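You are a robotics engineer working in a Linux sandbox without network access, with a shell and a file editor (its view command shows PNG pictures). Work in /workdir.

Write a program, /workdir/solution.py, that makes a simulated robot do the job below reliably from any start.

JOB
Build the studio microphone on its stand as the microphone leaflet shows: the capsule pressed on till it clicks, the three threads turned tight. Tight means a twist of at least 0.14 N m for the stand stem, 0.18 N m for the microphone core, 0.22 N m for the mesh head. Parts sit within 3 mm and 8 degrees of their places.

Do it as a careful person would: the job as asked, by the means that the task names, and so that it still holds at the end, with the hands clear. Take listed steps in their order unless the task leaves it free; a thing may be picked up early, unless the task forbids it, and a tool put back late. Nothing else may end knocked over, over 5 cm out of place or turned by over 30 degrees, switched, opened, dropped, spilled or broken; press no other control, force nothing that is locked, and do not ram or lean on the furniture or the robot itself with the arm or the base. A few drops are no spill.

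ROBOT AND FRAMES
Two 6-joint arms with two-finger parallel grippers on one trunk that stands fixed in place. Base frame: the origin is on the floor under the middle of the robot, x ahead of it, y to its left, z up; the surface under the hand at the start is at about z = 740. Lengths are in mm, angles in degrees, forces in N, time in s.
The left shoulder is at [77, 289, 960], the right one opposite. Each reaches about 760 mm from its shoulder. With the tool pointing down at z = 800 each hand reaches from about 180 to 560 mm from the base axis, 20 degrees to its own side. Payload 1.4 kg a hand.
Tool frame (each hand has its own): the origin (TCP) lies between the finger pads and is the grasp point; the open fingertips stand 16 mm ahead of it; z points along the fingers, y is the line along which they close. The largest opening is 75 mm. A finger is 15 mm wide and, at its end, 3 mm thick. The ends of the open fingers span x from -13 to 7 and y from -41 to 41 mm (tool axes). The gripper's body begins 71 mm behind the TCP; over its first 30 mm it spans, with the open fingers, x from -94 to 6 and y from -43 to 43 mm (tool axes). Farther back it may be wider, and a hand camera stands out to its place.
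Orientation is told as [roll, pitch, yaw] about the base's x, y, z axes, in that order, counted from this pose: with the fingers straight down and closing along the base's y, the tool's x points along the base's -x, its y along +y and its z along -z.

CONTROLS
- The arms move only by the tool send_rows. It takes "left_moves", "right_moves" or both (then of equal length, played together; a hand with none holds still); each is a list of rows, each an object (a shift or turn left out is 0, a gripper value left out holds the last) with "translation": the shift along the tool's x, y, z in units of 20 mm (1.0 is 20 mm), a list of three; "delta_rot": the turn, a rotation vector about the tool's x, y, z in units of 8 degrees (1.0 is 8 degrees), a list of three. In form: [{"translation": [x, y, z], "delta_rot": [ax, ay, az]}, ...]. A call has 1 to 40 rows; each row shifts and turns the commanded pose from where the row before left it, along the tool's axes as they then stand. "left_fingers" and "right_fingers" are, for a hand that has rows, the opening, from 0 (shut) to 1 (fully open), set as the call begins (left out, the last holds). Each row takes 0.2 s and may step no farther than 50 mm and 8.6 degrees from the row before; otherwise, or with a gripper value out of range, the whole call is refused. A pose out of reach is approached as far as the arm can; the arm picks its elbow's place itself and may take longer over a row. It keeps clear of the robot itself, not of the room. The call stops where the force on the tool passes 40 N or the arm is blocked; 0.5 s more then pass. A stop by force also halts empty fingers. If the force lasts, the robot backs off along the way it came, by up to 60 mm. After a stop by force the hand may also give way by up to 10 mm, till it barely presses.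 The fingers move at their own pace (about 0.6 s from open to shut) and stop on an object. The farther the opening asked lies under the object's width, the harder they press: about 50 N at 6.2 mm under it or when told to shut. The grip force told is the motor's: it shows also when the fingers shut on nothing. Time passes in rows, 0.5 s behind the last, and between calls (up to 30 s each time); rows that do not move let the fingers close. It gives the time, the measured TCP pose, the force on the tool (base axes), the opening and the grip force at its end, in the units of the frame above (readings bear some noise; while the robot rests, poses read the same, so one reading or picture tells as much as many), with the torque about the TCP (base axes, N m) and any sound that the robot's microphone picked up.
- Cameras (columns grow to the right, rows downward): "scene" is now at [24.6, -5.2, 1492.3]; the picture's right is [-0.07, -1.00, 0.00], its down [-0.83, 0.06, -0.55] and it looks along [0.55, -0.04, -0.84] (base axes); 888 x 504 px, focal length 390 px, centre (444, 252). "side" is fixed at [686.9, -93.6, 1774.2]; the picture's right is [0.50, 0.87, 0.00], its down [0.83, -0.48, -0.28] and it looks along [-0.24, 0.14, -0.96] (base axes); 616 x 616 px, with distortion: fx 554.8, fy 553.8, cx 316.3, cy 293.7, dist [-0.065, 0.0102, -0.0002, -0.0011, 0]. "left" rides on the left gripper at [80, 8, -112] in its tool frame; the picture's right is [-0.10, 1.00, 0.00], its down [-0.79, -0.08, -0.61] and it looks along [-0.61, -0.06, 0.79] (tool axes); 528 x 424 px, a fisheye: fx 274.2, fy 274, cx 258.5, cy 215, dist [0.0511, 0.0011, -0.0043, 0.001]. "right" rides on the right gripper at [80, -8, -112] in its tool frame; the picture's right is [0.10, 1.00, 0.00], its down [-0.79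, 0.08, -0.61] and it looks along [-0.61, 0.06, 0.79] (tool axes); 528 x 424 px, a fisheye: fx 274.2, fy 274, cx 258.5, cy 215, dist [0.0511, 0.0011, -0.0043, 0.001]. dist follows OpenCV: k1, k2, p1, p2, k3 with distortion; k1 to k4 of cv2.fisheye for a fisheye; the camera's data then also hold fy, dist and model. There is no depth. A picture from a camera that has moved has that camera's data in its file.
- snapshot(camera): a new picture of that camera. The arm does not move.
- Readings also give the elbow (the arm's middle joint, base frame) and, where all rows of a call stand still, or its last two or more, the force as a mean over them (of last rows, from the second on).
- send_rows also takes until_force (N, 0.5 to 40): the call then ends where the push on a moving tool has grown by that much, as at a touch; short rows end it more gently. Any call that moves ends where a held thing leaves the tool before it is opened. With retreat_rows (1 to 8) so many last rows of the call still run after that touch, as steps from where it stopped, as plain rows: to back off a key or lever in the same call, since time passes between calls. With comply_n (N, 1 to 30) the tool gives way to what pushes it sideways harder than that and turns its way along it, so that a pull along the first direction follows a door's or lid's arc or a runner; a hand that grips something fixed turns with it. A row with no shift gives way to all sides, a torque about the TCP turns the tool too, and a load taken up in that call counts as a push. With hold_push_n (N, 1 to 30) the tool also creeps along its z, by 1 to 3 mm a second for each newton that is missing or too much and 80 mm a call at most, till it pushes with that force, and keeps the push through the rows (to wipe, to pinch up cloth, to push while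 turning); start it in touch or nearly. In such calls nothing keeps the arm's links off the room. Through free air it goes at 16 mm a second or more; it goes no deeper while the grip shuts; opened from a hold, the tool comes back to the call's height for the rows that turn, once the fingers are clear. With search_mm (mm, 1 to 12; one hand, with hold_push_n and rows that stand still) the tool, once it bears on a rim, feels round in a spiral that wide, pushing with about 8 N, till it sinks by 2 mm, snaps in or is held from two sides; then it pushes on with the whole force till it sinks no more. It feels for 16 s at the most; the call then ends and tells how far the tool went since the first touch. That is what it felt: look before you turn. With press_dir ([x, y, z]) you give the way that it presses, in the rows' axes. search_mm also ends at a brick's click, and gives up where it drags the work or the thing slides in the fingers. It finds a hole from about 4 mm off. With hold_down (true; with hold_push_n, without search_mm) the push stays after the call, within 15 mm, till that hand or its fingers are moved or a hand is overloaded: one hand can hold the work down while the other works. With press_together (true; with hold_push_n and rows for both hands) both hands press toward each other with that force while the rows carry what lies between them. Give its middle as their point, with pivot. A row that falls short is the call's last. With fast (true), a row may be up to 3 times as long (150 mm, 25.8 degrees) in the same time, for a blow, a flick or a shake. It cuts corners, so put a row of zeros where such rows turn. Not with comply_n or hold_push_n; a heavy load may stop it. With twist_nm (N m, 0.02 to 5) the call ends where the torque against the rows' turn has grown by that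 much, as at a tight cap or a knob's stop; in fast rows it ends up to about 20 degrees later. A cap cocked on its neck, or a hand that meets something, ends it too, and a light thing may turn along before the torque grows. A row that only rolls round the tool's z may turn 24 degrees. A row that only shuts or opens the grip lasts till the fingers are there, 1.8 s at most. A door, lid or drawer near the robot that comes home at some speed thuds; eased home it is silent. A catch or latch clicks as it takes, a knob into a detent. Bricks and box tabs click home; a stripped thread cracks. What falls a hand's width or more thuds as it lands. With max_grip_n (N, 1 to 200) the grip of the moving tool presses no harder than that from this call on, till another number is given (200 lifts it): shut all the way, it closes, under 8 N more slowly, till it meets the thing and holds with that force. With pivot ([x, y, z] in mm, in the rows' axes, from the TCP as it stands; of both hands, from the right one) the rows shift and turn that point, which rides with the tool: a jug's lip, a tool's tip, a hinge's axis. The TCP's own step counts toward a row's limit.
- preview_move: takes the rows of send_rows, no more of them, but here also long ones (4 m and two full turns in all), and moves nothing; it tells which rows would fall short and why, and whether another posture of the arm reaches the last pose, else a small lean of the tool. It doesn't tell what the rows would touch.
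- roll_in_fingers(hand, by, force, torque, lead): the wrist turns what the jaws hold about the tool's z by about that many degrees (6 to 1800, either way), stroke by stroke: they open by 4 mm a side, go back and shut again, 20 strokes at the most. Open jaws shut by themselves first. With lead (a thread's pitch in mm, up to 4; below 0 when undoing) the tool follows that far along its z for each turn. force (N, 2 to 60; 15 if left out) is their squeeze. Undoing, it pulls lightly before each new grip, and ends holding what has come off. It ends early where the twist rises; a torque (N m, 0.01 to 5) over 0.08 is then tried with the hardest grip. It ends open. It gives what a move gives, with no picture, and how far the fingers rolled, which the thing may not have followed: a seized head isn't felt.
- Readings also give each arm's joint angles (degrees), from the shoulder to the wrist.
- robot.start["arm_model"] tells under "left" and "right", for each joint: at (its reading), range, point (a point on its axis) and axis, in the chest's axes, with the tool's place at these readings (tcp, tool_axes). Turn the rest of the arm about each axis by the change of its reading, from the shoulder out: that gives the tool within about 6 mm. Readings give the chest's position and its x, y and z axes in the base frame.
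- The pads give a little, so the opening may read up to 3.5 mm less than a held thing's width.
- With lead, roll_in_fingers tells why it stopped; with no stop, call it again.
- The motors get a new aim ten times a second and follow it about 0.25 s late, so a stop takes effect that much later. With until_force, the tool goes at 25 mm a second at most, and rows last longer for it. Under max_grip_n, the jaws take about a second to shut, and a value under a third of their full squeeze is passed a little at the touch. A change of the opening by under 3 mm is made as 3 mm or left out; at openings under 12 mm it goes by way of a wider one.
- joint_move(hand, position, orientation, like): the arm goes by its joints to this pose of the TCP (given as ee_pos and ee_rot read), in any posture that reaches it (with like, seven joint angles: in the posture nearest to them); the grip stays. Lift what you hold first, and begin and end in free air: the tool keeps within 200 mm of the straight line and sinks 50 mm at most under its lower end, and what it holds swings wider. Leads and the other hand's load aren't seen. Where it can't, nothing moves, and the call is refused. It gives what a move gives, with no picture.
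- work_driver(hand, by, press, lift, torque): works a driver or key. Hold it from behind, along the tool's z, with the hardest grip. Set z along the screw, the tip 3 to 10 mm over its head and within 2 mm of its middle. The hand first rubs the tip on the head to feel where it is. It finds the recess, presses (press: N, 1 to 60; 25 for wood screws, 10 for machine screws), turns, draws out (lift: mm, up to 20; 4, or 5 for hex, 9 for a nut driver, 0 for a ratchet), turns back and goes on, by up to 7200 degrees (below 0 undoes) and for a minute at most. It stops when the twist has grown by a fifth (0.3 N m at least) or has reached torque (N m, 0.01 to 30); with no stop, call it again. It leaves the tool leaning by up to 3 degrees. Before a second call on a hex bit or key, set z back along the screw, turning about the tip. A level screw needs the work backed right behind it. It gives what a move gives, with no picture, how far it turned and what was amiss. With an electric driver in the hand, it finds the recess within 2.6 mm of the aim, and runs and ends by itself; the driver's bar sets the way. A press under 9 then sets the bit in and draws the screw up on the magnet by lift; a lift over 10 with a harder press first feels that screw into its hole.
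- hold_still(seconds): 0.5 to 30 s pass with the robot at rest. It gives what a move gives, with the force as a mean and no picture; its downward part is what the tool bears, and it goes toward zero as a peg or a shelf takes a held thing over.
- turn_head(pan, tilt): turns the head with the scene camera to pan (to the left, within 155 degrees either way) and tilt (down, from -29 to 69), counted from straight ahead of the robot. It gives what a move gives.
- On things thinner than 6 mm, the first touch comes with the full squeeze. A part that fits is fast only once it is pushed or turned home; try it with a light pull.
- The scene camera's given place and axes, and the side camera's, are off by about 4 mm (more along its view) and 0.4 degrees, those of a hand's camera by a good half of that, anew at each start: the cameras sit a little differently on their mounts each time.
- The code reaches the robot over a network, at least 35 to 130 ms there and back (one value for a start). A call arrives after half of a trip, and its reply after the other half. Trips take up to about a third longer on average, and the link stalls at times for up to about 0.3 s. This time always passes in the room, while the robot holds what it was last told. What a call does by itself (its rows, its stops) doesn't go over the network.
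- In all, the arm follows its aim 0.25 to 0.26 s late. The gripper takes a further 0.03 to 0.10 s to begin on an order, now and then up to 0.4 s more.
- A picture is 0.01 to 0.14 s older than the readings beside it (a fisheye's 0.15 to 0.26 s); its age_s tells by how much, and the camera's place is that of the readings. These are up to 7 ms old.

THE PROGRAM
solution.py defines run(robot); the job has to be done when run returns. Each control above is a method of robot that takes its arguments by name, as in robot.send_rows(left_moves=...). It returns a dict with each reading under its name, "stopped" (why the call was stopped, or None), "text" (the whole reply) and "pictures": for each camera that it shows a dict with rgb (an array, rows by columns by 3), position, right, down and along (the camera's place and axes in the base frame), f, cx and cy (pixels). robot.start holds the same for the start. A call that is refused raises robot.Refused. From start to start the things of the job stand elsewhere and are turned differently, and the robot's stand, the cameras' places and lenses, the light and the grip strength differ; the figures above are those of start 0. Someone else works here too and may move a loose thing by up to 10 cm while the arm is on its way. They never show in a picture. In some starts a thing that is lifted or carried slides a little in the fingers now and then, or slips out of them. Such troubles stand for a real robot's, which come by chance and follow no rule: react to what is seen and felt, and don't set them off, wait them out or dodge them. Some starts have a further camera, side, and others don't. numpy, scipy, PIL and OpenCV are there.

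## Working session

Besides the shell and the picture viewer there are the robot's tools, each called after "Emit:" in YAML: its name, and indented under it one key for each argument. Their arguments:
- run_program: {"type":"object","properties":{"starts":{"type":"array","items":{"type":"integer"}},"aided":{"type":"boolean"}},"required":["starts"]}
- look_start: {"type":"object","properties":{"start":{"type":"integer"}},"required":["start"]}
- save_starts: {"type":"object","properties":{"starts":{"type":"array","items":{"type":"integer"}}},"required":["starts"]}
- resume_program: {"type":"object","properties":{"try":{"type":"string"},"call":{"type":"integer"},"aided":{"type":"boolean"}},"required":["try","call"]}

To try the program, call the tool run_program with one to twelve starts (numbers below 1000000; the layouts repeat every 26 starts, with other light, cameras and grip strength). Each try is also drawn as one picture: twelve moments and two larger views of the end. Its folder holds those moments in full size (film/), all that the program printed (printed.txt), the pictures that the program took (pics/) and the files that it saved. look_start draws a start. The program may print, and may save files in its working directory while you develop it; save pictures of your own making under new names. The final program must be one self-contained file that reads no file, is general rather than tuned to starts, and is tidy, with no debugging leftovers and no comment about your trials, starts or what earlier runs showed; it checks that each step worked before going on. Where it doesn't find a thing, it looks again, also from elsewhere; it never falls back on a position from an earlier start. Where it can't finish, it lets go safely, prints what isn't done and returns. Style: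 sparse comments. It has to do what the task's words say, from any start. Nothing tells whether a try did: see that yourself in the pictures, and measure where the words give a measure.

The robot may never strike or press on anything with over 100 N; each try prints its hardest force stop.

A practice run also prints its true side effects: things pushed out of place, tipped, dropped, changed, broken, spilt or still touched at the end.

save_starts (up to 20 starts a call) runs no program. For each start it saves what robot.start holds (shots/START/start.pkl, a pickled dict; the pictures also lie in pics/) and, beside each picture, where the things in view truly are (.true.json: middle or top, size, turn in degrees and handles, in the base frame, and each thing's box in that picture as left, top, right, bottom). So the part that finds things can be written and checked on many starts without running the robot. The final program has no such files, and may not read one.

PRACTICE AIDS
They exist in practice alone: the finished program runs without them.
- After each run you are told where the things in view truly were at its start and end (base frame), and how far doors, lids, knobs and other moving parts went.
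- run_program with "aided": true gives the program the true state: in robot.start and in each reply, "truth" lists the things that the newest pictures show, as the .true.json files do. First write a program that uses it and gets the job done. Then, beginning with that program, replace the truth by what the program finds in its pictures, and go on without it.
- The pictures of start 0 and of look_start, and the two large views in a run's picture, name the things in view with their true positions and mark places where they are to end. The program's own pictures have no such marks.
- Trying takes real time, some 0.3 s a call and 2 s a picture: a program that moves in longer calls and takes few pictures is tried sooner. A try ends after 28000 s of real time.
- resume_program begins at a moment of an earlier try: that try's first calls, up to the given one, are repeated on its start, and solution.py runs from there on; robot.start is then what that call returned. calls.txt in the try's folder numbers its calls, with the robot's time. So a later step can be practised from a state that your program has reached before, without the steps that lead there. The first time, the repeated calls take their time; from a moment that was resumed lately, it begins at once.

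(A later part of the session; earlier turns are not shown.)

```bash
cd /workdir; cat src/60_bench.py src/30_parts.py src/35_room.py
```

```text
# ---------------------------------------------------------------- the bench

# Spots of the board's frame that each hand looks at to search the bench. The first two serve for its calibration.
SWEEP = {"left": [(0, 170, 400), (0, 0, 300), (0, 400, 300), (190, 330, 300), (190, 80, 300), (-110, 200, 280)],
         "right": [(0, -170, 400), (0, 0, 300), (190, -200, 300), (-110, -150, 280)]}


class Bench:
    """The two arms at the layout: they look, find parts, pick them up and put them down."""

    def __init__(self, robot):
        self.robot, self.arms = robot, [Arm(robot, side) for side in PARK]
        self.layout, self.head, self.whites, self.failed = None, None, {}, []

    def other(self, arm):
        return self.arms[arm is self.arms[0]]

    def solids(self, *without):
        return self.layout.solids(*without) + keep_out(self.layout.board)

    def obstacles(self, arm):
        return floors(self.layout.board) + self.solids() + self.other(arm).solids()

    def begin(self):
        for arm in self.arms:
            arm.go_home()
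        for pan, tilt in ((0, 58), (8, 52), (-8, 64)):
            self.robot.turn_head(pan=pan, tilt=tilt)
            view = self.head_view()
            board = find_board(view)
            if board is not None:
                break
        else:
            raise Trouble("the work board is not to be seen")
        self.layout, self.head = Layout(board), view.T
        self.survey()
        self.sweep(2)
        for part in self.layout.loose():
            if part.pose is None:
                self.layout.seek(part, [])

    def head_view(self):
        return View(self.robot.snapshot(camera="scene")["pictures"]["scene"])

    def balance(self, view, camera):
        white = board_colour(view, self.layout.board)
        view.white = self.whites[camera] = self.whites.get(camera, view.log.mean()) if white is None else white

    def survey(self):
        for arm in self.arms:
            self.park(arm)
        view = self.head_view()
        view.T = self.head
        self.balance(view, "scene")
        self.layout.survey(view)

    def sweep(self, count=None, rise=52):
        for arm in self.arms:
            for x, y, distance in SWEEP[arm.side][:count]:
                spot = carry(self.layout.board, [[x, y, 0]])[0]
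                if self.face(arm, spot, distance, self.layout.solids(self.layout.base), rise=rise):
                    self.layout.note(self.look(arm))
            self.park(arm)

    def look(self, arm):
        """A picture from the hand, which also trims the arm's calibration and the base's place."""
        view, layout, base = arm.snapshot(), self.layout, self.layout.base
        if arm.opening > 20 and arm.part is None:
            arm.model.learn_mount(view, arm.opening)
        view.T, view.screens = arm.pose @ arm.model.mount(), self.other(arm).solids()
        for hand in self.arms:
            for piece in hand_pieces(hand.opening):
                view.shade(view.covered, carry(hand.pose, piece), 2)
        hands = view.covered.copy()
        load = [] if arm.part is None else arm.part.solids(arm.held_pose)
        for solid in layout.solids(base) + base.solids()[1:] + view.screens + load:
            view.shade(view.covered, corners(solid), 4)
        found = arm.model.learn_place(view, arm.q, layout.board, base.pose[:3, 3], base.doubt)
        if found is not None and found[2] > 15:
            layout.move_stack(shift([*found[0], 0]))
            base.doubt = max(0.5, found[1])
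        self.balance(view, arm.side)
        view.covered = hands
        return view

    def travel(self, arm, goal):
        arm.follow(arm.route(goal, self.obstacles(arm)))

    def face(self, arm, point, distance, screens, shun=None, rise=52):
        """Brings the hand's camera to where it sees the point. False where there is no such place."""
        goal = arm.vantage(point, distance, self.obstacles(arm), screens, shun, rise)[0]
        if goal is not None:
            self.travel(arm, goal)
        return goal is not None

    def park(self, arm):
        if not arm.parked():
            self.travel(arm, arm.home)
            arm.go_home()

    def hover(self, arm, T, height):
        """Travels to where the way in to the tool pose T begins."""
        self.park(self.other(arm))
        self.travel(arm, arm.way_out(T, height, self.obstacles(arm))[-1])

    def rise(self, arm, height=45):
        arm.follow(arm.way_out(arm.pose, height, self.obstacles(arm)), 0.5)

    def descend(self, arm, T, height=45):
        """Goes the way in to the tool pose T, with a halt to trim the aim."""
        way = arm.way_out(T, height, self.obstacles(arm))[::-1]
        if len(way) > 5:
            arm.glide(way[:-3], 0.6)
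            arm.settle(arm.model.tool(way[-4]), 1.5, 1)
        arm.glide(way[-3:])
        arm.settle(T, 1, 2)

    def close_view(self, part, shun=None):
        """A picture of the part's believed place from the hand that gets the best one."""
        point, screens = part.middle(), self.layout.solids(part)
        distance, solids = max(210, 2 * part.height), floors(self.layout.board) + self.solids()
        arm = min(self.arms, key=lambda arm: arm.vantage(point, distance, solids, screens, shun)[1]
                  + norm(point - arm.chain.root) / 150)
        self.park(self.other(arm))
        if not self.face(arm, point, distance, screens, shun):
            raise Trouble("no hand gets a look at the %s" % part.name)
        return self.look(arm)

    def find(self, part):
        """Makes sure of a loose part's pose by a close look, searching ever wider for it."""
        shunned = []
        for attempt in range(5):
            if part.pose is None:
                self.survey()
            if part.pose is None or clashes(part, part.pose, shunned):
                self.sweep(rise=(52, 70, 35)[attempt % 3])
                self.layout.seek(part, shunned)
            if part.pose is not None:
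                if self.layout.confirm(part, self.close_view(part)):
                    return
                shunned, part.pose = part.solids() + shunned * (attempt % 3 < 2), None
        raise Trouble("the %s is not to be found" % part.name)

    def pick(self, part, move):
        """Picks the part up as planned. False where a last look shows it elsewhere."""
        arm, part.pose = move.arm, move.start
        T = tool_for(part.pose, move.spin, move.askew)
        self.failed.append(move)
        arm.fingers(move.grip.width + 2 * MARGIN)
        self.hover(arm, T, 45)
        view = self.look(arm)
        astray = anchor(view, [part], self.layout.solids(part), part.middle(), 7)
        if not self.layout.confirm(part, view):
            part.pose = None
        if part.pose is None or (np.abs(part.pose - move.start)[:3, 2:] > [0.12, 4]).any():
            self.failed.pop()
            return False
        part.pose = shift(-astray) @ part.pose
        self.descend(arm, tool_like(part, part.pose, move.askew, T))
        self.layout.views = []
        arm.take(part, move.grip)
        self.rise(arm)
        self.failed.pop()
        return True

    def put_down(self, arm, targets):
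        """Lays or stands the held part at the handiest of these poses."""
        part = arm.part
        for drop in (0, 2, 4, 7, 10):
            costs = reach_costs(arm, part.spins, shift(drop * Z) @ targets, [arm.grip], self.solids(), self.layout.board)[:, 0]
            if np.isfinite(costs.min()):
                break
        else:
            raise Trouble("there is no place to put the %s down" % part.name)
        target, spin = cheapest(costs)
        T = shift(drop * Z) @ tool_for(targets[target], part.spins[spin], arm.grip.H)
        self.hover(arm, T, 40)
        self.look(arm)
        self.descend(arm, lifted(T, -0.5), 40)
        arm.release()
        part.pose, part.doubt = targets[target], 2
        self.rise(arm)

    def fetch(self, part, finish):
        """Gets the part into a grip that finish, a cost for arms and grips, allows. Gives the arm."""
        for arm in self.arms:
            if arm.part is part:
                return arm
        for _ in range(8):
            self.find(part)
            move = plan_move(part, grips_of(part), self.arms, finish, self.layout.board, self.solids(part), self.failed)
            if self.pick(part, move):
                if move.target is None:
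                    return move.arm
                self.put_down(move.arm, move.target[None])
        raise Trouble("the %s could not be picked up" % part.name)


# ---------------------------------------------------------------- parts

# A cylinder (half: radius, half height) or a box (three half sizes), and the room to leave round it.
Solid = namedtuple("Solid", "T half pad")
# A stretch of wall to grip, with the turn about the part's axis that sets it square to the pads.
Band = namedtuple("Band", "radius low high spin", defaults=[0])

# Means and spreads of red over green, blue over green, brightness (logs, against the board) and graininess.
LOOKS = {
    "hole": [(0.32, -0.10, -1.2, 0.7), (0.07, 0.12, 0.7, 0.7)],
    "black": [(0.29, -0.02, -1.2, 0.8), (0.08, 0.11, 0.4, 0.55)],
    "metal": [(0.29, -0.06, -0.27, 0.7), (0.08, 0.08, 0.35, 0.65)],
    "mesh": [(0.29, -0.02, -0.27, 1.15), (0.06, 0.06, 0.33, 0.5)],
    "works": [(0.28, -0.06, -0.6, 0.9), (0.14, 0.2, 0.6, 0.7)],
    "red": [(1.42, -0.05, -0.6, 0.4), (0.25, 0.08, 0.42, 0.6)],
    "blue": [(-0.11, 0.46, -0.6, 0.6), (0.16, 0.15, 0.38, 0.7)],
    "beige": [(0.31, -0.10, 0.03, 0.05), (0.04, 0.05, 0.36, 0.4)],
    "gold": [(0.26, -0.75, -0.7, 0.6), (0.13, 0.45, 0.5, 0.6)],
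    "white": [(0.28, 0.0, 0.6, 0.3), (0.04, 0.06, 0.35, 0.7)]}


def box(T, low, high, pad=0):
    low, high = np.array(low, float), np.array(high, float)
    return Solid(T @ shift((low + high) / 2), (high - low) / 2, pad)


def corners(solid):
    if len(solid.half) == 3:
        return carry(solid.T, np.c_[tuple(grid(*[np.linspace(-h, h, 2 + int(h / 12)) for h in solid.half]))])
    rim = solid.half[0] * heading(np.arange(0, 360, 24.0))
    heights = np.linspace(-1, 1, 2 + int(solid.half[1] / 12)) * solid.half[1]
    return carry(solid.T, np.vstack([rim + z * Z for z in heights]))


class Round:
    """A turned shape. Its profile runs from the middle of the underside to that of the top, as (r, z, look)."""

    def __init__(self, *profile, T=pose()):
        points = np.array([(0, 0)] + [corner[:2] for corner in profile], float)
        self.T, self.sides = T, [(a, b, corner[2]) for a, b, corner in zip(points, points[1:], profile)]
        walls = [(a[0], a[1], b[1]) for a, b, _ in self.sides if a[0] == b[0]]
        runs = [list(run) for _, run in itertools.groupby(walls, lambda wall: wall[0])]
        self.bands = [Band(run[0][0], run[0][1], run[-1][2]) for run in runs]
        self.solids = [Solid(T @ shift([0, 0, (low + high) / 2]), (r, (high - low) / 2), 0) for r, low, high, _ in self.bands]

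    def surface(self, spacing):
        """Points on the surface, their normals scaled by area, and their looks."""
        rings = []
        for a, b, look in self.sides:
            rows = max(1, round(norm(b - a) / spacing))
            for k in range(rows if look else 0):
                (r, z), (dr, dz) = a + (b - a) * (k + 0.5) / rows, (b - a) / rows
                n = max(4, round(2 * np.pi * r / spacing))
                out = heading((np.arange(n) + k / 2) * 360 / n)
                rings.append((carry(self.T, r * out + z * Z), rotate(self.T, dz * out - dr * Z) * 2 * np.pi * r / n,
                              np.full(n, list(LOOKS).index(look))))
        return joined(rings)

    def outline(self, eye, spacing):
        """Points on the edges that face the eye, and the piece of edge that each stands for."""
        eye, edges = carry(inverse(self.T), [eye])[0], []
        for (a, b, _), (_, c, _) in zip(self.sides, self.sides[1:]):
            n = max(8, round(2 * np.pi * b[0] / spacing))
            out = heading(np.arange(n) * 360 / n)
            points = b[0] * out + b[1] * Z
            seen = np.any([dot(dz * out - dr * Z, eye - points) > 0 for dr, dz in (b - a, c - b)], 0)
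            edges.append((points[seen], np.cross(Z, out[seen]) * 2 * np.pi * b[0] / n))
        for r, low, high, _ in self.bands:
            for sign in (1, -1) if norm(eye[:2]) > r else ():
                out = r * heading(bearing(eye) + sign * np.degrees(np.arccos(r / norm(eye[:2]))))
                edges.append(polyline([out + low * Z, out + high * Z], spacing))
        points, pieces = joined(edges)
        return carry(self.T, points), rotate(self.T, pieces)


class Block:
    """A box, with the same methods as a turned shape."""

    def __init__(self, low, high, look):
        self.ends, self.look = np.array([low, high], float), list(LOOKS).index(look)
        self.solids = [box(pose(), low, high)]

    def surface(self, spacing):
        size, faces = self.ends[1] - self.ends[0], []
        for axis, end in itertools.product(range(3), (0, 1)):
            shares = [[end] if k == axis else (np.arange(n) + 0.5) / n for k, n in enumerate(np.ceil(size / spacing))]
            points = self.ends[0] + np.c_[tuple(grid(*shares))] * size
            normal = (2 * end - 1) * np.eye(3)[axis] * size.prod() / size[axis] / len(points)
            faces.append((points, np.tile(normal, (len(points), 1)), np.full(len(points), self.look)))
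        return joined(faces)

    def outline(self, eye, spacing):
        facing, edges = np.array([eye < self.ends[0], eye > self.ends[1]]), []
        for axis, i, j in itertools.product(range(3), (0, 1), (0, 1)):
            if facing[i, axis - 1] or facing[j, axis - 2]:
                ends = self.ends.copy()
                ends[:, axis - 1], ends[:, axis - 2] = self.ends[i, axis - 1], self.ends[j, axis - 2]
                edges.append(polyline(ends, spacing))
        return joined(edges)


class Part:
    """A part of the job; pose is where it is believed to lie, None while that is unknown or it is held.

    seat is its place on the stand's base. It has to be lined up at entry and passes what stands there at over;
    it comes to rest at play, from where it is screwed or pressed down. All three are heights over the seat.
    """

    def __init__(self, name, shapes, seat=(0, 0, 0), entry=0, over=0, play=0, squeeze=30, bands=None, either_way=False,
                 spins=np.arange(0, 360, 5.0)):
        self.name, self.shapes, self.seat = name, shapes, shift(seat)
        self.entry, self.over, self.play = entry, max(entry, over), play
        self.squeeze, self.either_way, self.spins = squeeze, either_way, spins
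        self.bands = bands or [band for band in shapes[0].bands if band.radius > 10]
        self.points = np.vstack([corners(solid) for solid in self.solids(pose())])
        self.radius, self.height = norm(self.points[:, :2]).max(), self.points[:, 2].max()
        self.size = np.hypot(self.radius, self.height / 2)
        self.hull = np.vstack([self.points, joined([shape.surface(4) for shape in shapes])[0]])
        self.skin = joined([shape.surface(np.sqrt(self.radius * min(self.height, 50)) / 5) for shape in shapes])
        self.pose, self.doubt, self.held, self.fitted = None, 0, False, False
        self.turned, self.clicked = 0, False

    def outline(self, eye, spacing):
        return joined([shape.outline(eye, spacing) for shape in self.shapes])

    def solids(self, T=None, pad=0):
        T = self.pose if T is None else T
        return [Solid(T @ solid.T, solid.half, pad) for shape in self.shapes for solid in shape.solids]

    def middle(self, T=None):
        T = self.pose if T is None else T
        return T[..., :3, 3] + T[..., :3, 2] * self.height / 2

    def around(self, middle, axis):
        return axis_pose(middle - unit(axis) * self.height / 2, axis)

    def flipped(self, T):
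        return T @ swing(self.height / 2 * Z, X, 180)

    def lowest(self, T):
        """Height of the lowest point under the poses T."""
        lows = []
        for place, half, _ in self.solids(T):
            up = np.abs(place[..., 2, :3])
            up = up if len(half) == 3 else np.stack([norm(up[..., :2]), up[..., 2]], -1)
            lows.append(place[..., 2, 3] - up @ half)
        return np.min(lows, 0)

    def rest(self, T, board):
        """The poses T (n, 4, 4), raised or lowered till the part touches the ground."""
        local = inverse(board) @ T
        beyond, _, above, below = relief(self.middle(local)[:, :2])
        lift = np.where(beyond < 0, above, below) - self.lowest(local)
        edge = np.abs(beyond) < self.size
        points = carry(local[edge], self.hull)
        lift[edge] = (level(points) - points[..., 2]).max(1)
        return shift(np.outer(lift, Z)) @ T


def make_parts():
    """The stand's base, then the other parts in the leaflet's order."""
    return [
        Part("stand base", [Round((72, 0, "black"), (72, 14, "black"), (19, 14, "black"), (12, 22, "black"),
                                  (4.6, 22, "black"), (4.6, 33, "metal"), (0, 33, "metal")),
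                            Block([-63.5, -14, 14], [-44.5, 14, 30], "metal"), Block([-57, -6.5, 29.9], [-51, 6.5, 30], "hole")]),
        Part("stand stem", [Round((5, 0, "hole"), (12, 0, "metal"), (12, 42, "metal"), (4.5, 42, "metal"),
                                  (4.5, 62, "metal"), (0, 62, "metal"))], (0, 0, 22), entry=11, play=5),
        Part("rubber damper", [Round((4.8, 0, None), (16.8, 0, "red"), (16.8, 10, "red"), (4.8, 10, "red"), (0, 10, None))],
             (0, 0, 64), entry=20, squeeze=12, either_way=True),
        Part("microphone core", [Round((5.5, 0, "hole"), (21.8, 0, "black"), (21.8, 18, "black"), (17.5, 18, "black"),
                                       (17.5, 68, "works"), (17.5, 82, "metal"), (2.7, 82, "metal"), (2.7, 91, "gold"),
                                       (0, 91, "gold"))], (0, 0, 74.5), entry=9.5, play=4),
        Part("sleeve", [Round((18.2, 0, "hole"), (22, 0, "beige"), (22, 48, "beige"), (18.2, 48, "beige"), (0, 48, "hole"))],
             (0, 0, 92.5), entry=64, over=73, squeeze=20, either_way=True),
        Part("trim ring", [Round((18.4, 0, None), (22.8, 0, "blue"), (22.8, 9, "blue"), (18.4, 9, "blue"), (0, 9, None))],
             (0, 0, 140.5), entry=16, over=25, squeeze=20, either_way=True),
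        Part("capsule", [Round((2.7, 0, "hole"), (12.5, 0, "gold"), (12.5, 19.7, "gold"), (9.8, 20, "gold"), (0, 20, "white"))],
             (0, 0, 157), entry=8.5, play=1.5),
        Part("mesh head", [Round((18.5, 0, "hole"), (22.5, 0, "metal"), (22.5, 11.7, "metal"), (22.5, 45, "mesh"),
                                 (20.2, 46, "metal"), (0, 46, "mesh"))], (0, 0, 149), entry=7.5, over=28, play=5, squeeze=25),
        Part("pop shield", [Block([-2.5, -6, 0], [2.5, 6, 18], "metal"), Block([-4, -7, 18], [4, 7, 127], "black"),
                            Round((36.8, 0, "black"), (36.8, 8, "black"), (0, 8, "black"), T=pose(about(Y, 90), [-4, 0, 163]))],
             (-54, 0, 14), entry=16, spins=np.zeros(1),
             bands=[Band(4 if spin % 180 else 7, 40, 92, spin) for spin in range(0, 360, 90)])]


# ---------------------------------------------------------------- keeping clear

# Through a finger: z, the pad's back edge in x (its front edge is at PAD_FRONT), the thickness.
FINGER = np.array([[14.7, -8, 3.2], [7, -13.5, 4.2], [-1.5, -22, 5.5], [-14, -31, 8.3], [-26, -40, 13.3],
                   [-43, -65, 20], [-60, -90, 26]])
PAD_FRONT = 7.0
# The room between each open pad and the part.
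MARGIN = 6.5


def hand_balls(opening):
    """The hand as balls (x, y, z, radius) in the tool's frame."""
    balls = []
    for z, back, thickness in FINGER:
        r = thickness / 2
        count = 2 + int((PAD_FRONT - back - thickness) / max(8, 1.4 * r))
        balls += [(x, sign * (opening / 2 + r), z, r)
                  for x in np.linspace(back + r, PAD_FRONT - r, count) for sign in (1, -1)]
    balls += [(x, y, -87, 17) for x in (-80, -56, -32, -8) for y in (-30, 0, 30)]
    balls += [(-44, 0, -125, 42), (-44, 0, -166, 45), (15, 0, -125, 12), (40, 0, -124, 12), (62, 0, -122, 14),
              (85, 0, -119, 26)]
    return np.array(balls, float)


def hand_pieces(opening):
    """Corner points of the two fingers and the body, in the tool's frame."""
    finger = np.array([(x, opening / 2 + y, z) for z, back, thickness in FINGER
                       for x in (back, PAD_FRONT) for y in (0, thickness)])
    body = np.c_[tuple(grid(np.linspace(-94, 8, 4), np.linspace(-50, 50, 5), np.array([-56.0, -100, -160])))]
    return finger, finger * [1, -1, 1], body


def gaps(points, solid):
    """Signed distances of points from a solid."""
    q = np.abs((points - solid.T[:3, 3]) @ solid.T[:3, :3])
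    if len(solid.half) == 2:
        q = np.stack([np.hypot(q[..., 0], q[..., 1]), q[..., 2]], -1)
    q = q - solid.half
    return norm(np.maximum(q, 0)) + np.minimum(q.max(-1), 0) - solid.pad


def clearance(centres, radii, solids, enough=40.0):
    """The least gap of each set of balls (n, m, 3) to the solids, up to enough."""
    least = np.full(len(centres), enough)
    middle = (centres.max(1) + centres.min(1)) / 2
    size = (norm(centres - middle[:, None]) + radii).max(1)
    for solid in solids:
        near = gaps(middle, solid) - size < least
        if near.any():
            least[near] = np.minimum(least[near], (gaps(centres[near], solid) - radii).min(1))
    return least


def rod(a, b, radius):
    return Solid(axis_pose((a + b) / 2, b - a), (radius, norm(b - a) / 2 + 0.7 * radius), 14)


def floors(board):
    return [box(board, [-900, -1500, -300], [900, 1500, TABLE_Z - BOARD_Z]), box(board, [*-BOARD_HALF, -50], [*BOARD_HALF, 0])]


def fixtures(board):
    """The board's peg and the shield's holder."""
    return [box(board, [-65, 135, -5], [-55, 145, 8], 2), box(board, HOLDER - [9, 13, 5], HOLDER + [9, 13, 16], 2)]


def keep_out(board):
    """The space that the robot's own stand and other people's things take up round the work place."""
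    return [box(pose(), [-400, -470, 0], [172, 470, 866], 8),
            box(board, [340, -1500, -50], [900, 1500, 280], 5), box(board, [-125, -1500, -50], [125, -335, 32], 3),
            box(board, [125, -1500, -50], [900, -335, 65], 3), box(board, [-900, 640, -50], [900, 1500, 150], 5)]
```

```bash
cd /workdir; cat src/10_geometry.py src/20_camera.py
```

```text
"""Builds the studio microphone on its stand.

Lengths are in mm, angles in degrees, poses are 4x4 matrices in the base frame. Every round part
has its origin in the middle of its underside and z along its axis.
"""
import itertools
from collections import namedtuple
from contextlib import suppress
from copy import copy
from functools import cache, cached_property

import cv2
import numpy as np
from scipy.ndimage import gaussian_filter
from scipy.sparse.csgraph import dijkstra
from scipy.spatial.transform import Rotation

X, Y, Z = np.eye(3)
TOOL_DOWN = np.diag([-1.0, 1.0, -1.0])


class Trouble(Exception):
    """A step did not work out."""


# ---------------------------------------------------------------- geometry

def norm(v):
    return np.linalg.norm(v, axis=-1)


def unit(v):
    return v / (norm(v)[..., None] + 1e-12)


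def dot(a, b):
    return (a * b).sum(-1)


def angle_between(a, b):
    return np.degrees(np.arccos(np.clip(dot(a, b), -1, 1)))


def turn(vector):
    """Rotation matrices for rotation vectors in degrees."""
    v = np.radians(vector)
    return Rotation.from_rotvec(v.reshape(-1, 3)).as_matrix().reshape(v.shape + (3,))


def about(axis, angle):
    return turn(np.multiply.outer(angle, axis))


def turn_vector(R):
    return np.degrees(Rotation.from_matrix(R).as_rotvec())


def heading(angle):
    return about(Z, angle)[..., 0]


def bearing(v):
    return np.degrees(np.arctan2(v[..., 1], v[..., 0]))


def pose(R=np.eye(3), p=(0, 0, 0)):
    T = np.zeros(np.broadcast_shapes(np.shape(R)[:-2], np.shape(p)[:-1]) + (4, 4))
    T[..., :3, :3], T[..., :3, 3], T[..., 3, 3] = R, p, 1
    return T


def shift(p):
    return pose(p=p)


def rotate(R, v):
    return (R[..., :3, :3] @ np.asarray(v, float)[..., None])[..., 0]


def inverse(T):
    R = np.swapaxes(T[..., :3, :3], -1, -2)
    return pose(R, -rotate(R, T[..., :3, 3]))


def carry(T, points):
    """Points (n, 3) under the poses T (..., 4, 4)."""
    return np.asarray(points) @ np.swapaxes(T[..., :3, :3], -1, -2) + T[..., None, :3, 3]


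def nudge(T, step):
    """Shift by step[:3] and turn by step[3:] about the pose's own origin, in the outer axes."""
    return pose(turn(step[..., 3:]) @ T[..., :3, :3], T[..., :3, 3] + step[..., :3])


def step_between(A, B):
    R = B[..., :3, :3] @ np.swapaxes(A[..., :3, :3], -1, -2)
    return np.concatenate([B[..., :3, 3] - A[..., :3, 3], turn_vector(R)], -1)


def swing(point, axis, angle):
    """The motion that turns the world about a line."""
    return shift(point) @ pose(about(axis, angle)) @ shift(-np.asarray(point))


def axis_pose(origin, axis):
    """A pose with z along axis and y level."""
    z = unit(np.asarray(axis, float))
    y = unit(np.cross(z, np.where(np.abs(z[..., 2:]) > 0.9, X, Z)))
    return pose(np.stack([np.cross(y, z), y, z], -1), origin)


def aim(yaw, pitch, roll=0.0):
    """Tool axes: fingers pitched from straight down toward the heading yaw, rolled about themselves."""
    return about(Z, yaw) @ about(Y, -np.asarray(pitch, float)) @ TOOL_DOWN @ about(Z, roll)


def straight(A, B, mm=10.0, degrees=4.0):
    """Poses from A (left out) to B along a line."""
    step = step_between(A, B)
    n = int(np.ceil(max(norm(step[:3]) / mm, norm(step[3:]) / degrees, 1e-6)))
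    return nudge(A, np.outer(np.arange(1, n + 1) / n, step))


def grid(*values):
    return [g.ravel() for g in np.meshgrid(*values, indexing="ij")]


def cheapest(costs):
    return np.unravel_index(costs.argmin(), costs.shape)


def joined(pieces):
    return tuple(map(np.concatenate, zip(*pieces)))


def robust_fit(residuals, x, steps, prior, sigma, weight=1.0, rounds=3):
    """Gauss-Newton with outliers weighed down; residuals takes a batch of parameter vectors."""
    for _ in range(rounds):
        r = residuals(np.vstack([x, x + np.diag(steps)]))
        J, r = ((r[1:] - r[0]) / steps[:, None]).T, r[0]
        w = weight / (sigma * (1 + (r / (2 * sigma)) ** 2)) ** 2
        info = J.T @ (J * w[:, None]) + prior
        x = x - np.linalg.solve(info, J.T @ (w * r) + prior @ x)
    return x, info


# ---------------------------------------------------------------- kinematics

class Chain:
    """One arm. Its six joints are counted from the pose with the upper arm upright and the tool down."""

    UPPER, FORE, WRIST, TOOL = 264.0, np.array([245.0, 0, 60]), 73.95, np.array([44.0, 0, 166.3])
    LIMITS = np.array([[-140, 140], [-88, 118], [-88, 85], [-178, -2], [-88, 88], [-118, 118]], float)

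    def __init__(self, start, side):
        points = np.array(start["arm_model"][side]["point"]) + start["chest position"]
        self.root = np.r_[points[0, :2], points[1, 2]]
        self.neck = norm(points[1] - self.root)

    def links(self, q):
        """Shoulder, elbow, fourth joint, wrist centre, and the tool's pose."""
        base = about(Z, q[..., 0])
        upper, fore, wrist = (base @ about(Y, q[..., 1:k].sum(-1)) for k in (2, 3, 4))
        shoulder = self.root + self.neck * base[..., 0]
        elbow = shoulder + self.UPPER * upper[..., 2]
        fourth = elbow + fore @ self.FORE
        centre = fourth - self.WRIST * wrist[..., 2]
        R = wrist @ about(X, q[..., 4]) @ about(Z, q[..., 5]) @ TOOL_DOWN
        return shoulder, elbow, fourth, centre, pose(R, centre + R @ self.TOOL)

    def tool(self, q):
        return self.links(q)[4]

    def motor(self, q):
        """The far end of the motor that stands out from the wrist centre."""
        return self.links(q)[3] + rotate(about(Z, q[..., 0]) @ about(Y, q[..., 1:4].sum(-1)), [72, 0, 3])

    def joints(self, T):
        """Joint angles for the poses T; not a number where the arm is too short."""
        R = T[..., :3, :3]
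        w = T[..., :3, 3] - R @ self.TOOL - self.root
        yaw = bearing(w)
        M = about(Z, -yaw) @ R @ TOOL_DOWN
        pitch = np.arctan2(M[..., 0, 2], M[..., 2, 2])
        r = norm(w[..., :2]) - self.neck + self.WRIST * np.sin(pitch)
        h = w[..., 2] + self.WRIST * np.cos(pitch)
        d, a, b = np.hypot(r, h), self.UPPER, norm(self.FORE)
        with np.errstate(invalid="ignore"):
            upper = np.arctan2(r, h) - np.arccos((a * a + d * d - b * b) / (2 * a * d))
            bend = np.pi / 2 - np.arccos((a * a + b * b - d * d) / (2 * a * b))
        fore = bend + np.arctan2(self.FORE[2], self.FORE[0])
        return np.degrees(np.stack([np.radians(yaw), upper, fore, pitch - upper - fore,
                                    -np.arcsin(np.clip(M[..., 1, 2], -1, 1)),
                                    np.arctan2(M[..., 1, 0], M[..., 1, 1])], -1))

    def room(self, q):
        """Degrees left to the nearest joint limit or to the stretched elbow."""
        room = np.minimum(q - self.LIMITS[:, 0], self.LIMITS[:, 1] - q).min(-1)
        return np.nan_to_num(np.minimum(room, (q[..., 2] + 68) / 2), nan=-90)

    def jacobian(self, q):
        """Tool motion (mm, degrees) per degree of each joint."""
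        return step_between(self.tool(q), self.tool(q + 0.01 * np.eye(6))).T / 0.01

    def gravity(self, q):
        """Rough torques (N m) of the arm's weight on its joints."""
        shoulder, elbow, fourth, centre, T = self.links(q)
        hand = T[..., :3, 3] + rotate(T, [-30, 0, -110])
        out = heading(q[..., 0])
        side = np.cross(Z, out)
        on_fourth = 9 * (hand - fourth)
        on_elbow = 9 * (hand - elbow) + 10 * (fourth - elbow)
        on_shoulder = on_elbow + 30 * (elbow - shoulder)
        roll = -9 * dot(hand - centre, side) * np.cos(np.radians(q[..., 1:4].sum(-1)))
        return np.stack([dot(on_shoulder, out), dot(on_elbow, out), dot(on_fourth, out), roll], -1) / 1000


# ---------------------------------------------------------------- cameras

def sample(image, uv):
    flat = np.asarray(uv, np.float32).reshape(-1, 2)
    n = len(flat)
    rows = np.resize(flat, (max(1, -(-n // 1024)) * 1024, 2)).reshape(-1, 1024, 2)
    out = cv2.remap(image, rows, None, cv2.INTER_LINEAR, borderMode=cv2.BORDER_REPLICATE)
    return out.reshape((-1,) + image.shape[2:])[:n].reshape(uv.shape[:-1] + image.shape[2:])


class View:
    """A picture with its lens and the pose T of its camera (x right, y down, z along)."""

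    def __init__(self, picture):
        self.rgb = picture["rgb"].astype(np.float32)
        axes = np.array([picture["right"], picture["down"], picture["along"]]).T
        self.T = pose(Rotation.from_matrix(axes).as_matrix(), picture["position"])
        self.focal = np.array([picture["f"], picture.get("fy", picture["f"])])
        self.centre = np.array([picture["cx"], picture["cy"]]) - 0.5
        self.fisheye = list(picture["dist"]) if picture.get("model") == "fisheye" else None
        self.log = np.log(cv2.GaussianBlur(self.rgb, (0, 0), 0.8) + 6)
        self.green = self.log[..., 1] - self.log[..., 0]
        self.bright = self.log.mean(-1)
        self.covered = np.zeros(self.green.shape, np.uint8)
        self.range, self.screens, self.white = 520 if self.fisheye else 1300, [], None

    @cached_property
    def edges(self):
        """How sharply an edge stands out at each pixel, as a vector at twice the angle of its slope."""
        image = cv2.GaussianBlur(np.log(self.rgb + 25), (0, 0), 0.9)
        gy, gx = np.gradient(image - 0.65 * image.mean(-1, keepdims=True), axis=(0, 1))
        xx, yy, xy = dot(gx, gx), dot(gy, gy), dot(gx, gy)
        around = cv2.GaussianBlur(xx + yy, (0, 0), 3.5) + 2.5 * np.median(xx + yy)
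        return np.dstack([xx - yy, 2 * xy]) / (around + 0.3 * (xx + yy))[..., None]

    @property
    def eye(self):
        return self.T[:3, 3]

    def _stretch(self, angle):
        k, a = self.fisheye, angle * angle
        return 1 + a * (k[0] + a * (k[1] + a * (k[2] + a * k[3])))

    def lens(self, q):
        """Pixels of points given in the camera's axes."""
        if self.fisheye is None:
            return q[..., :2] / np.maximum(q[..., 2:], 1e-3) * self.focal + self.centre
        r = np.hypot(q[..., 0], q[..., 1]) + 1e-9
        angle = np.arctan2(r, q[..., 2])
        return q[..., :2] * (angle * self._stretch(angle) / r)[..., None] * self.focal + self.centre

    def pixels(self, points):
        return self.lens((points - self.eye) @ self.T[:3, :3])

    def rays(self, uv):
        xy = (uv - self.centre) / self.focal
        angle = r = norm(xy) + 1e-9
        if self.fisheye is None:
            angle = np.arctan(r)
        else:
            for _ in range(6):
                angle = r / self._stretch(angle)
        return np.concatenate([xy * (np.sin(angle) / r)[..., None], np.cos(angle)[..., None]], -1) @ self.T[:3, :3].T

    def ground(self, uv, z):
        d = self.rays(uv)
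        return self.eye + d * ((z - self.eye[2]) / np.minimum(d[..., 2], -1e-3))[..., None]

    def pixel_grid(self):
        h, w = self.green.shape
        return np.stack(np.meshgrid(np.arange(w, dtype=float), np.arange(h, dtype=float)), -1)

    def inside(self, uv, border=5):
        h, w = self.green.shape
        ok = (uv >= border).all(-1) & (uv[..., 0] < w - border) & (uv[..., 1] < h - border)
        ok &= sample(self.covered, uv) == 0
        return ok if self.fisheye is None else ok & (norm(uv - self.centre) < 305)

    def shade(self, mask, points, grow):
        """Marks in mask what a convex thing with these points covers."""
        points = points[dot(unit(points - self.eye), self.T[:3, 2]) > 0.2]
        if len(points) > 2:
            hull = cv2.convexHull(np.round(self.pixels(points)).astype(np.int32))
            cv2.fillConvexPoly(mask, hull, 255)
            cv2.polylines(mask, [hull], True, 255, 2 * grow + 1)

    def across(self, points, tangents, outward):
        """Pixels of edge points, with the picture's directions along and across each edge."""
        uv = self.pixels(points)
        along = unit(self.pixels(points + 0.1 * tangents) - uv)
        normal = along[:, ::-1] * [1, -1]
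        return uv, along, normal * np.where(dot(normal, self.pixels(points + 0.1 * outward) - uv) < 0, -1, 1)[:, None]

    @staticmethod
    def profiles(image, uv, along, normal, offsets):
        line = uv[:, None] + offsets[:, None] * normal[:, None]
        return sum(sample(image, line + k * along[:, None]) for k in (-1.5, 0, 1.5)) / 3

    def find_steps(self, image, floor, points, tangents, outward, reach):
        """Where image falls outward by most, from above floor, near each edge point."""
        uv, along, normal = self.across(points, tangents, outward)
        offsets = np.arange(-reach - 2, reach + 2.1, 0.5)
        level = self.profiles(image, uv, along, normal, offsets)
        fall = (level[:, :-8] - level[:, 8:]) * (level[:, :-8] > floor)
        uv = uv + offsets[4:-4][fall.argmax(1), None] * normal
        colour = self.profiles(self.rgb, uv, along, normal, np.arange(-3, 3.1, 0.25))
        first, last = colour[:, :3].mean(1)[:, None], colour[:, -3:].mean(1)[:, None]
        share = dot(colour - first, last - first) / (dot(last - first, last - first) + 1e-6)
        uv = uv + normal * np.clip(0.25 * (0.5 - np.clip(share, -0.2, 1.2))[:, 3:-3].sum(1), -2, 2)[:, None]
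        return uv, normal, (fall.max(1) > 0.1) & self.inside(uv)

    def locate(self, outline, image, floor, covariance):
        """Refines the camera's pose on known edges, and with eight unknowns also the place of the loose ones.

        Gives the step, its covariance, which edge points were matched and which are loose.
        """
        start, prior, step = self.T, np.linalg.inv(covariance), np.zeros(len(covariance))

        def project(points, loose, steps):
            slide = steps[..., 6:] @ np.eye(3)[:len(step) - 6]
            points = points + loose[:, None] * slide[..., None, :]
            return self.lens(carry(inverse(nudge(start, steps[..., :6])), points))

        points, _, _, loose = outline()
        seen = self.inside(self.pixels(points))
        if seen.sum() < 12:
            return step, covariance, np.zeros(len(points), bool), loose
        moved = project(points[seen], loose[seen], np.linalg.cholesky(covariance).T)
        doubt = np.percentile(np.sqrt(((moved - self.pixels(points[seen])) ** 2).sum((0, 2))), 70)
        for reach in [r for r in (32, 22, 14) if r < 3 * doubt] + [8, 5, 3, 3]:
            points, tangents, outward, loose = outline()
            slid = points + np.outer(loose, step[6:] @ np.eye(3)[:len(step) - 6])
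            uv, normal, ok = self.find_steps(image, floor, slid, tangents, outward, reach)

            def misses(steps):
                return dot(project(points, loose, steps) - uv, normal)

            step, info = robust_fit(misses, step, np.full(len(step), 0.01), prior, max(0.3, reach / 5 - 0.3), 0.3 * ok)
            self.T = nudge(start, step[:6])
        return step, np.linalg.inv(info), ok & (np.abs(misses(step)) < 0.8), loose


# ---------------------------------------------------------------- the work board

TABLE_Z, BOARD_Z = 740.0, 752.0
BOARD_HALF = np.array([135.0, 310.0])
# In the board's frame: the middle of the stand's base and of the shield's holder.
STAND, HOLDER = np.array([10.0, 0, 0]), np.array([70.0, -240, 0])
STAND_RADIUS, STAND_HEIGHT = 72.0, 14.0


def relief(xy):
    """The nearest step in the ground, at the board's rim or the stand's: how far beyond it these spots of the
    board's frame are, the way down it, and the levels above and below."""
    rim, out = np.abs(xy) - BOARD_HALF, xy - STAND[:2]
    stand = np.abs(norm(out) - STAND_RADIUS) < np.abs(rim.max(-1))
    way = np.where(stand[..., None], unit(out), np.eye(2)[rim.argmax(-1)] * np.sign(xy))
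    return (np.where(stand, norm(out) - STAND_RADIUS, rim.max(-1)), way @ [X, Y], stand * STAND_HEIGHT,
            ~stand * (TABLE_Z - BOARD_Z))


def level(xy):
    on_board = (np.abs(xy[..., 0]) < BOARD_HALF[0]) & (np.abs(xy[..., 1]) < BOARD_HALF[1])
    on_stand = (xy[..., 0] - STAND[0]) ** 2 + (xy[..., 1] - STAND[1]) ** 2 < STAND_RADIUS ** 2
    return on_stand * STAND_HEIGHT + ~on_board * (TABLE_Z - BOARD_Z)


def polyline(corners, spacing):
    """Points along a chain of corners, and the piece of line that each stands for."""
    pieces = []
    for a, b in zip(corners, corners[1:]):
        n = max(1, round(norm(b - a) / spacing))
        pieces.append((a + np.outer((np.arange(n) + 0.5) / n, b - a), np.tile((b - a) / n, (n, 1))))
    return joined(pieces)


def rectangle(half, spacing):
    signs = np.array([[1, 1, 0], [-1, 1, 0], [-1, -1, 0], [1, -1, 0], [1, 1, 0]])
    points, tangents = polyline(signs * np.r_[half, 0], spacing)
    return points, tangents, np.cross(tangents, Z)


def green_outline(board, base, eye):
    """The edges of the board's green top: its rim and, where its place is known, the stand base's outline."""
    points, tangents, outward = rectangle(BOARD_HALF, 8)
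    edges = [(carry(board, points), rotate(board, tangents), rotate(board, outward), np.zeros(len(points), bool))]
    if base is not None:
        out = heading(np.arange(0, 360, 4.0))
        facing = dot(out, eye - base - 72 * out)
        for side, (r, z, fillet) in ((facing > 15, (67.5, 5.3, 5.3)), (facing < -15, (68.5, 10, 4.4))):
            n = out[side]
            centres = base + r * n + z * Z
            bulge = unit((eye - centres)[:, 2:] * n - dot(eye - centres, n)[:, None] * Z)
            edges.append((centres + fillet * bulge, np.cross(Z, n), -bulge, np.ones(len(n), bool)))
    return joined(edges)


def board_colour(view, board):
    """The board's log colour in this picture, or None where too little of it shows."""
    x, y = grid(np.arange(-125, 126, 8.0), np.arange(-300, 301, 8.0))
    uv = view.pixels(carry(board, np.c_[x, y, 0 * x]))
    colours = sample(view.log, uv[view.inside(uv)])
    green = colours[:, 1] - colours[:, 0]
    if len(green) < 30 or np.percentile(green, 90) < 0.1:
        return None
    colours = colours[green > np.percentile(green, 90) - 0.08]
    return np.median(colours - colours.mean(1)[:, None], 0) + np.percentile(colours.mean(1), 65)


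def locate_on_board(view, board, base, covariance):
    colour = board_colour(view, board)
    floor = np.inf if colour is None else colour[1] - colour[0] - 0.16
    return view.locate(lambda: green_outline(board, base, view.eye), view.green, floor, covariance)


def find_board(view):
    """The pose of the middle of the board's top in the head camera's picture, or None."""
    place = view.ground(view.pixel_grid(), BOARD_Z)
    near = (np.abs(place[..., 0] - 500) < 350) & (np.abs(place[..., 1]) < 650)
    green = cv2.medianBlur(view.green, 5)
    mask = near & (green > np.percentile(green[near], 95) - 0.13)
    count, labels, stats, _ = cv2.connectedComponentsWithStats(
        cv2.morphologyEx(mask.astype(np.uint8), cv2.MORPH_OPEN, np.ones((3, 3))))
    if count < 2:
        return None
    top = place[labels == 1 + stats[1:, cv2.CC_STAT_AREA].argmax()]
    middle, size, yaw = cv2.minAreaRect(top[:, :2].astype(np.float32))
    if np.abs(np.sort(size) - 2 * BOARD_HALF).max() > 45:
        return None
    yaw = (yaw + (90 if size[0] > size[1] else 0) + 90) % 180 - 90
    board = pose(about(Z, yaw), [*middle, BOARD_Z])
    told = view.T
    if locate_on_board(view, board, None, np.diag([8, 8, 5, 0.4, 0.4, 1.0]) ** 2)[2].sum() < 90:
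        return None
    seen = told @ inverse(view.T) @ board
    flat = pose(about(Z, bearing(seen[:3, 0])), [*seen[:2, 3], BOARD_Z])
    view.T = flat @ inverse(board) @ view.T
    return flat
```

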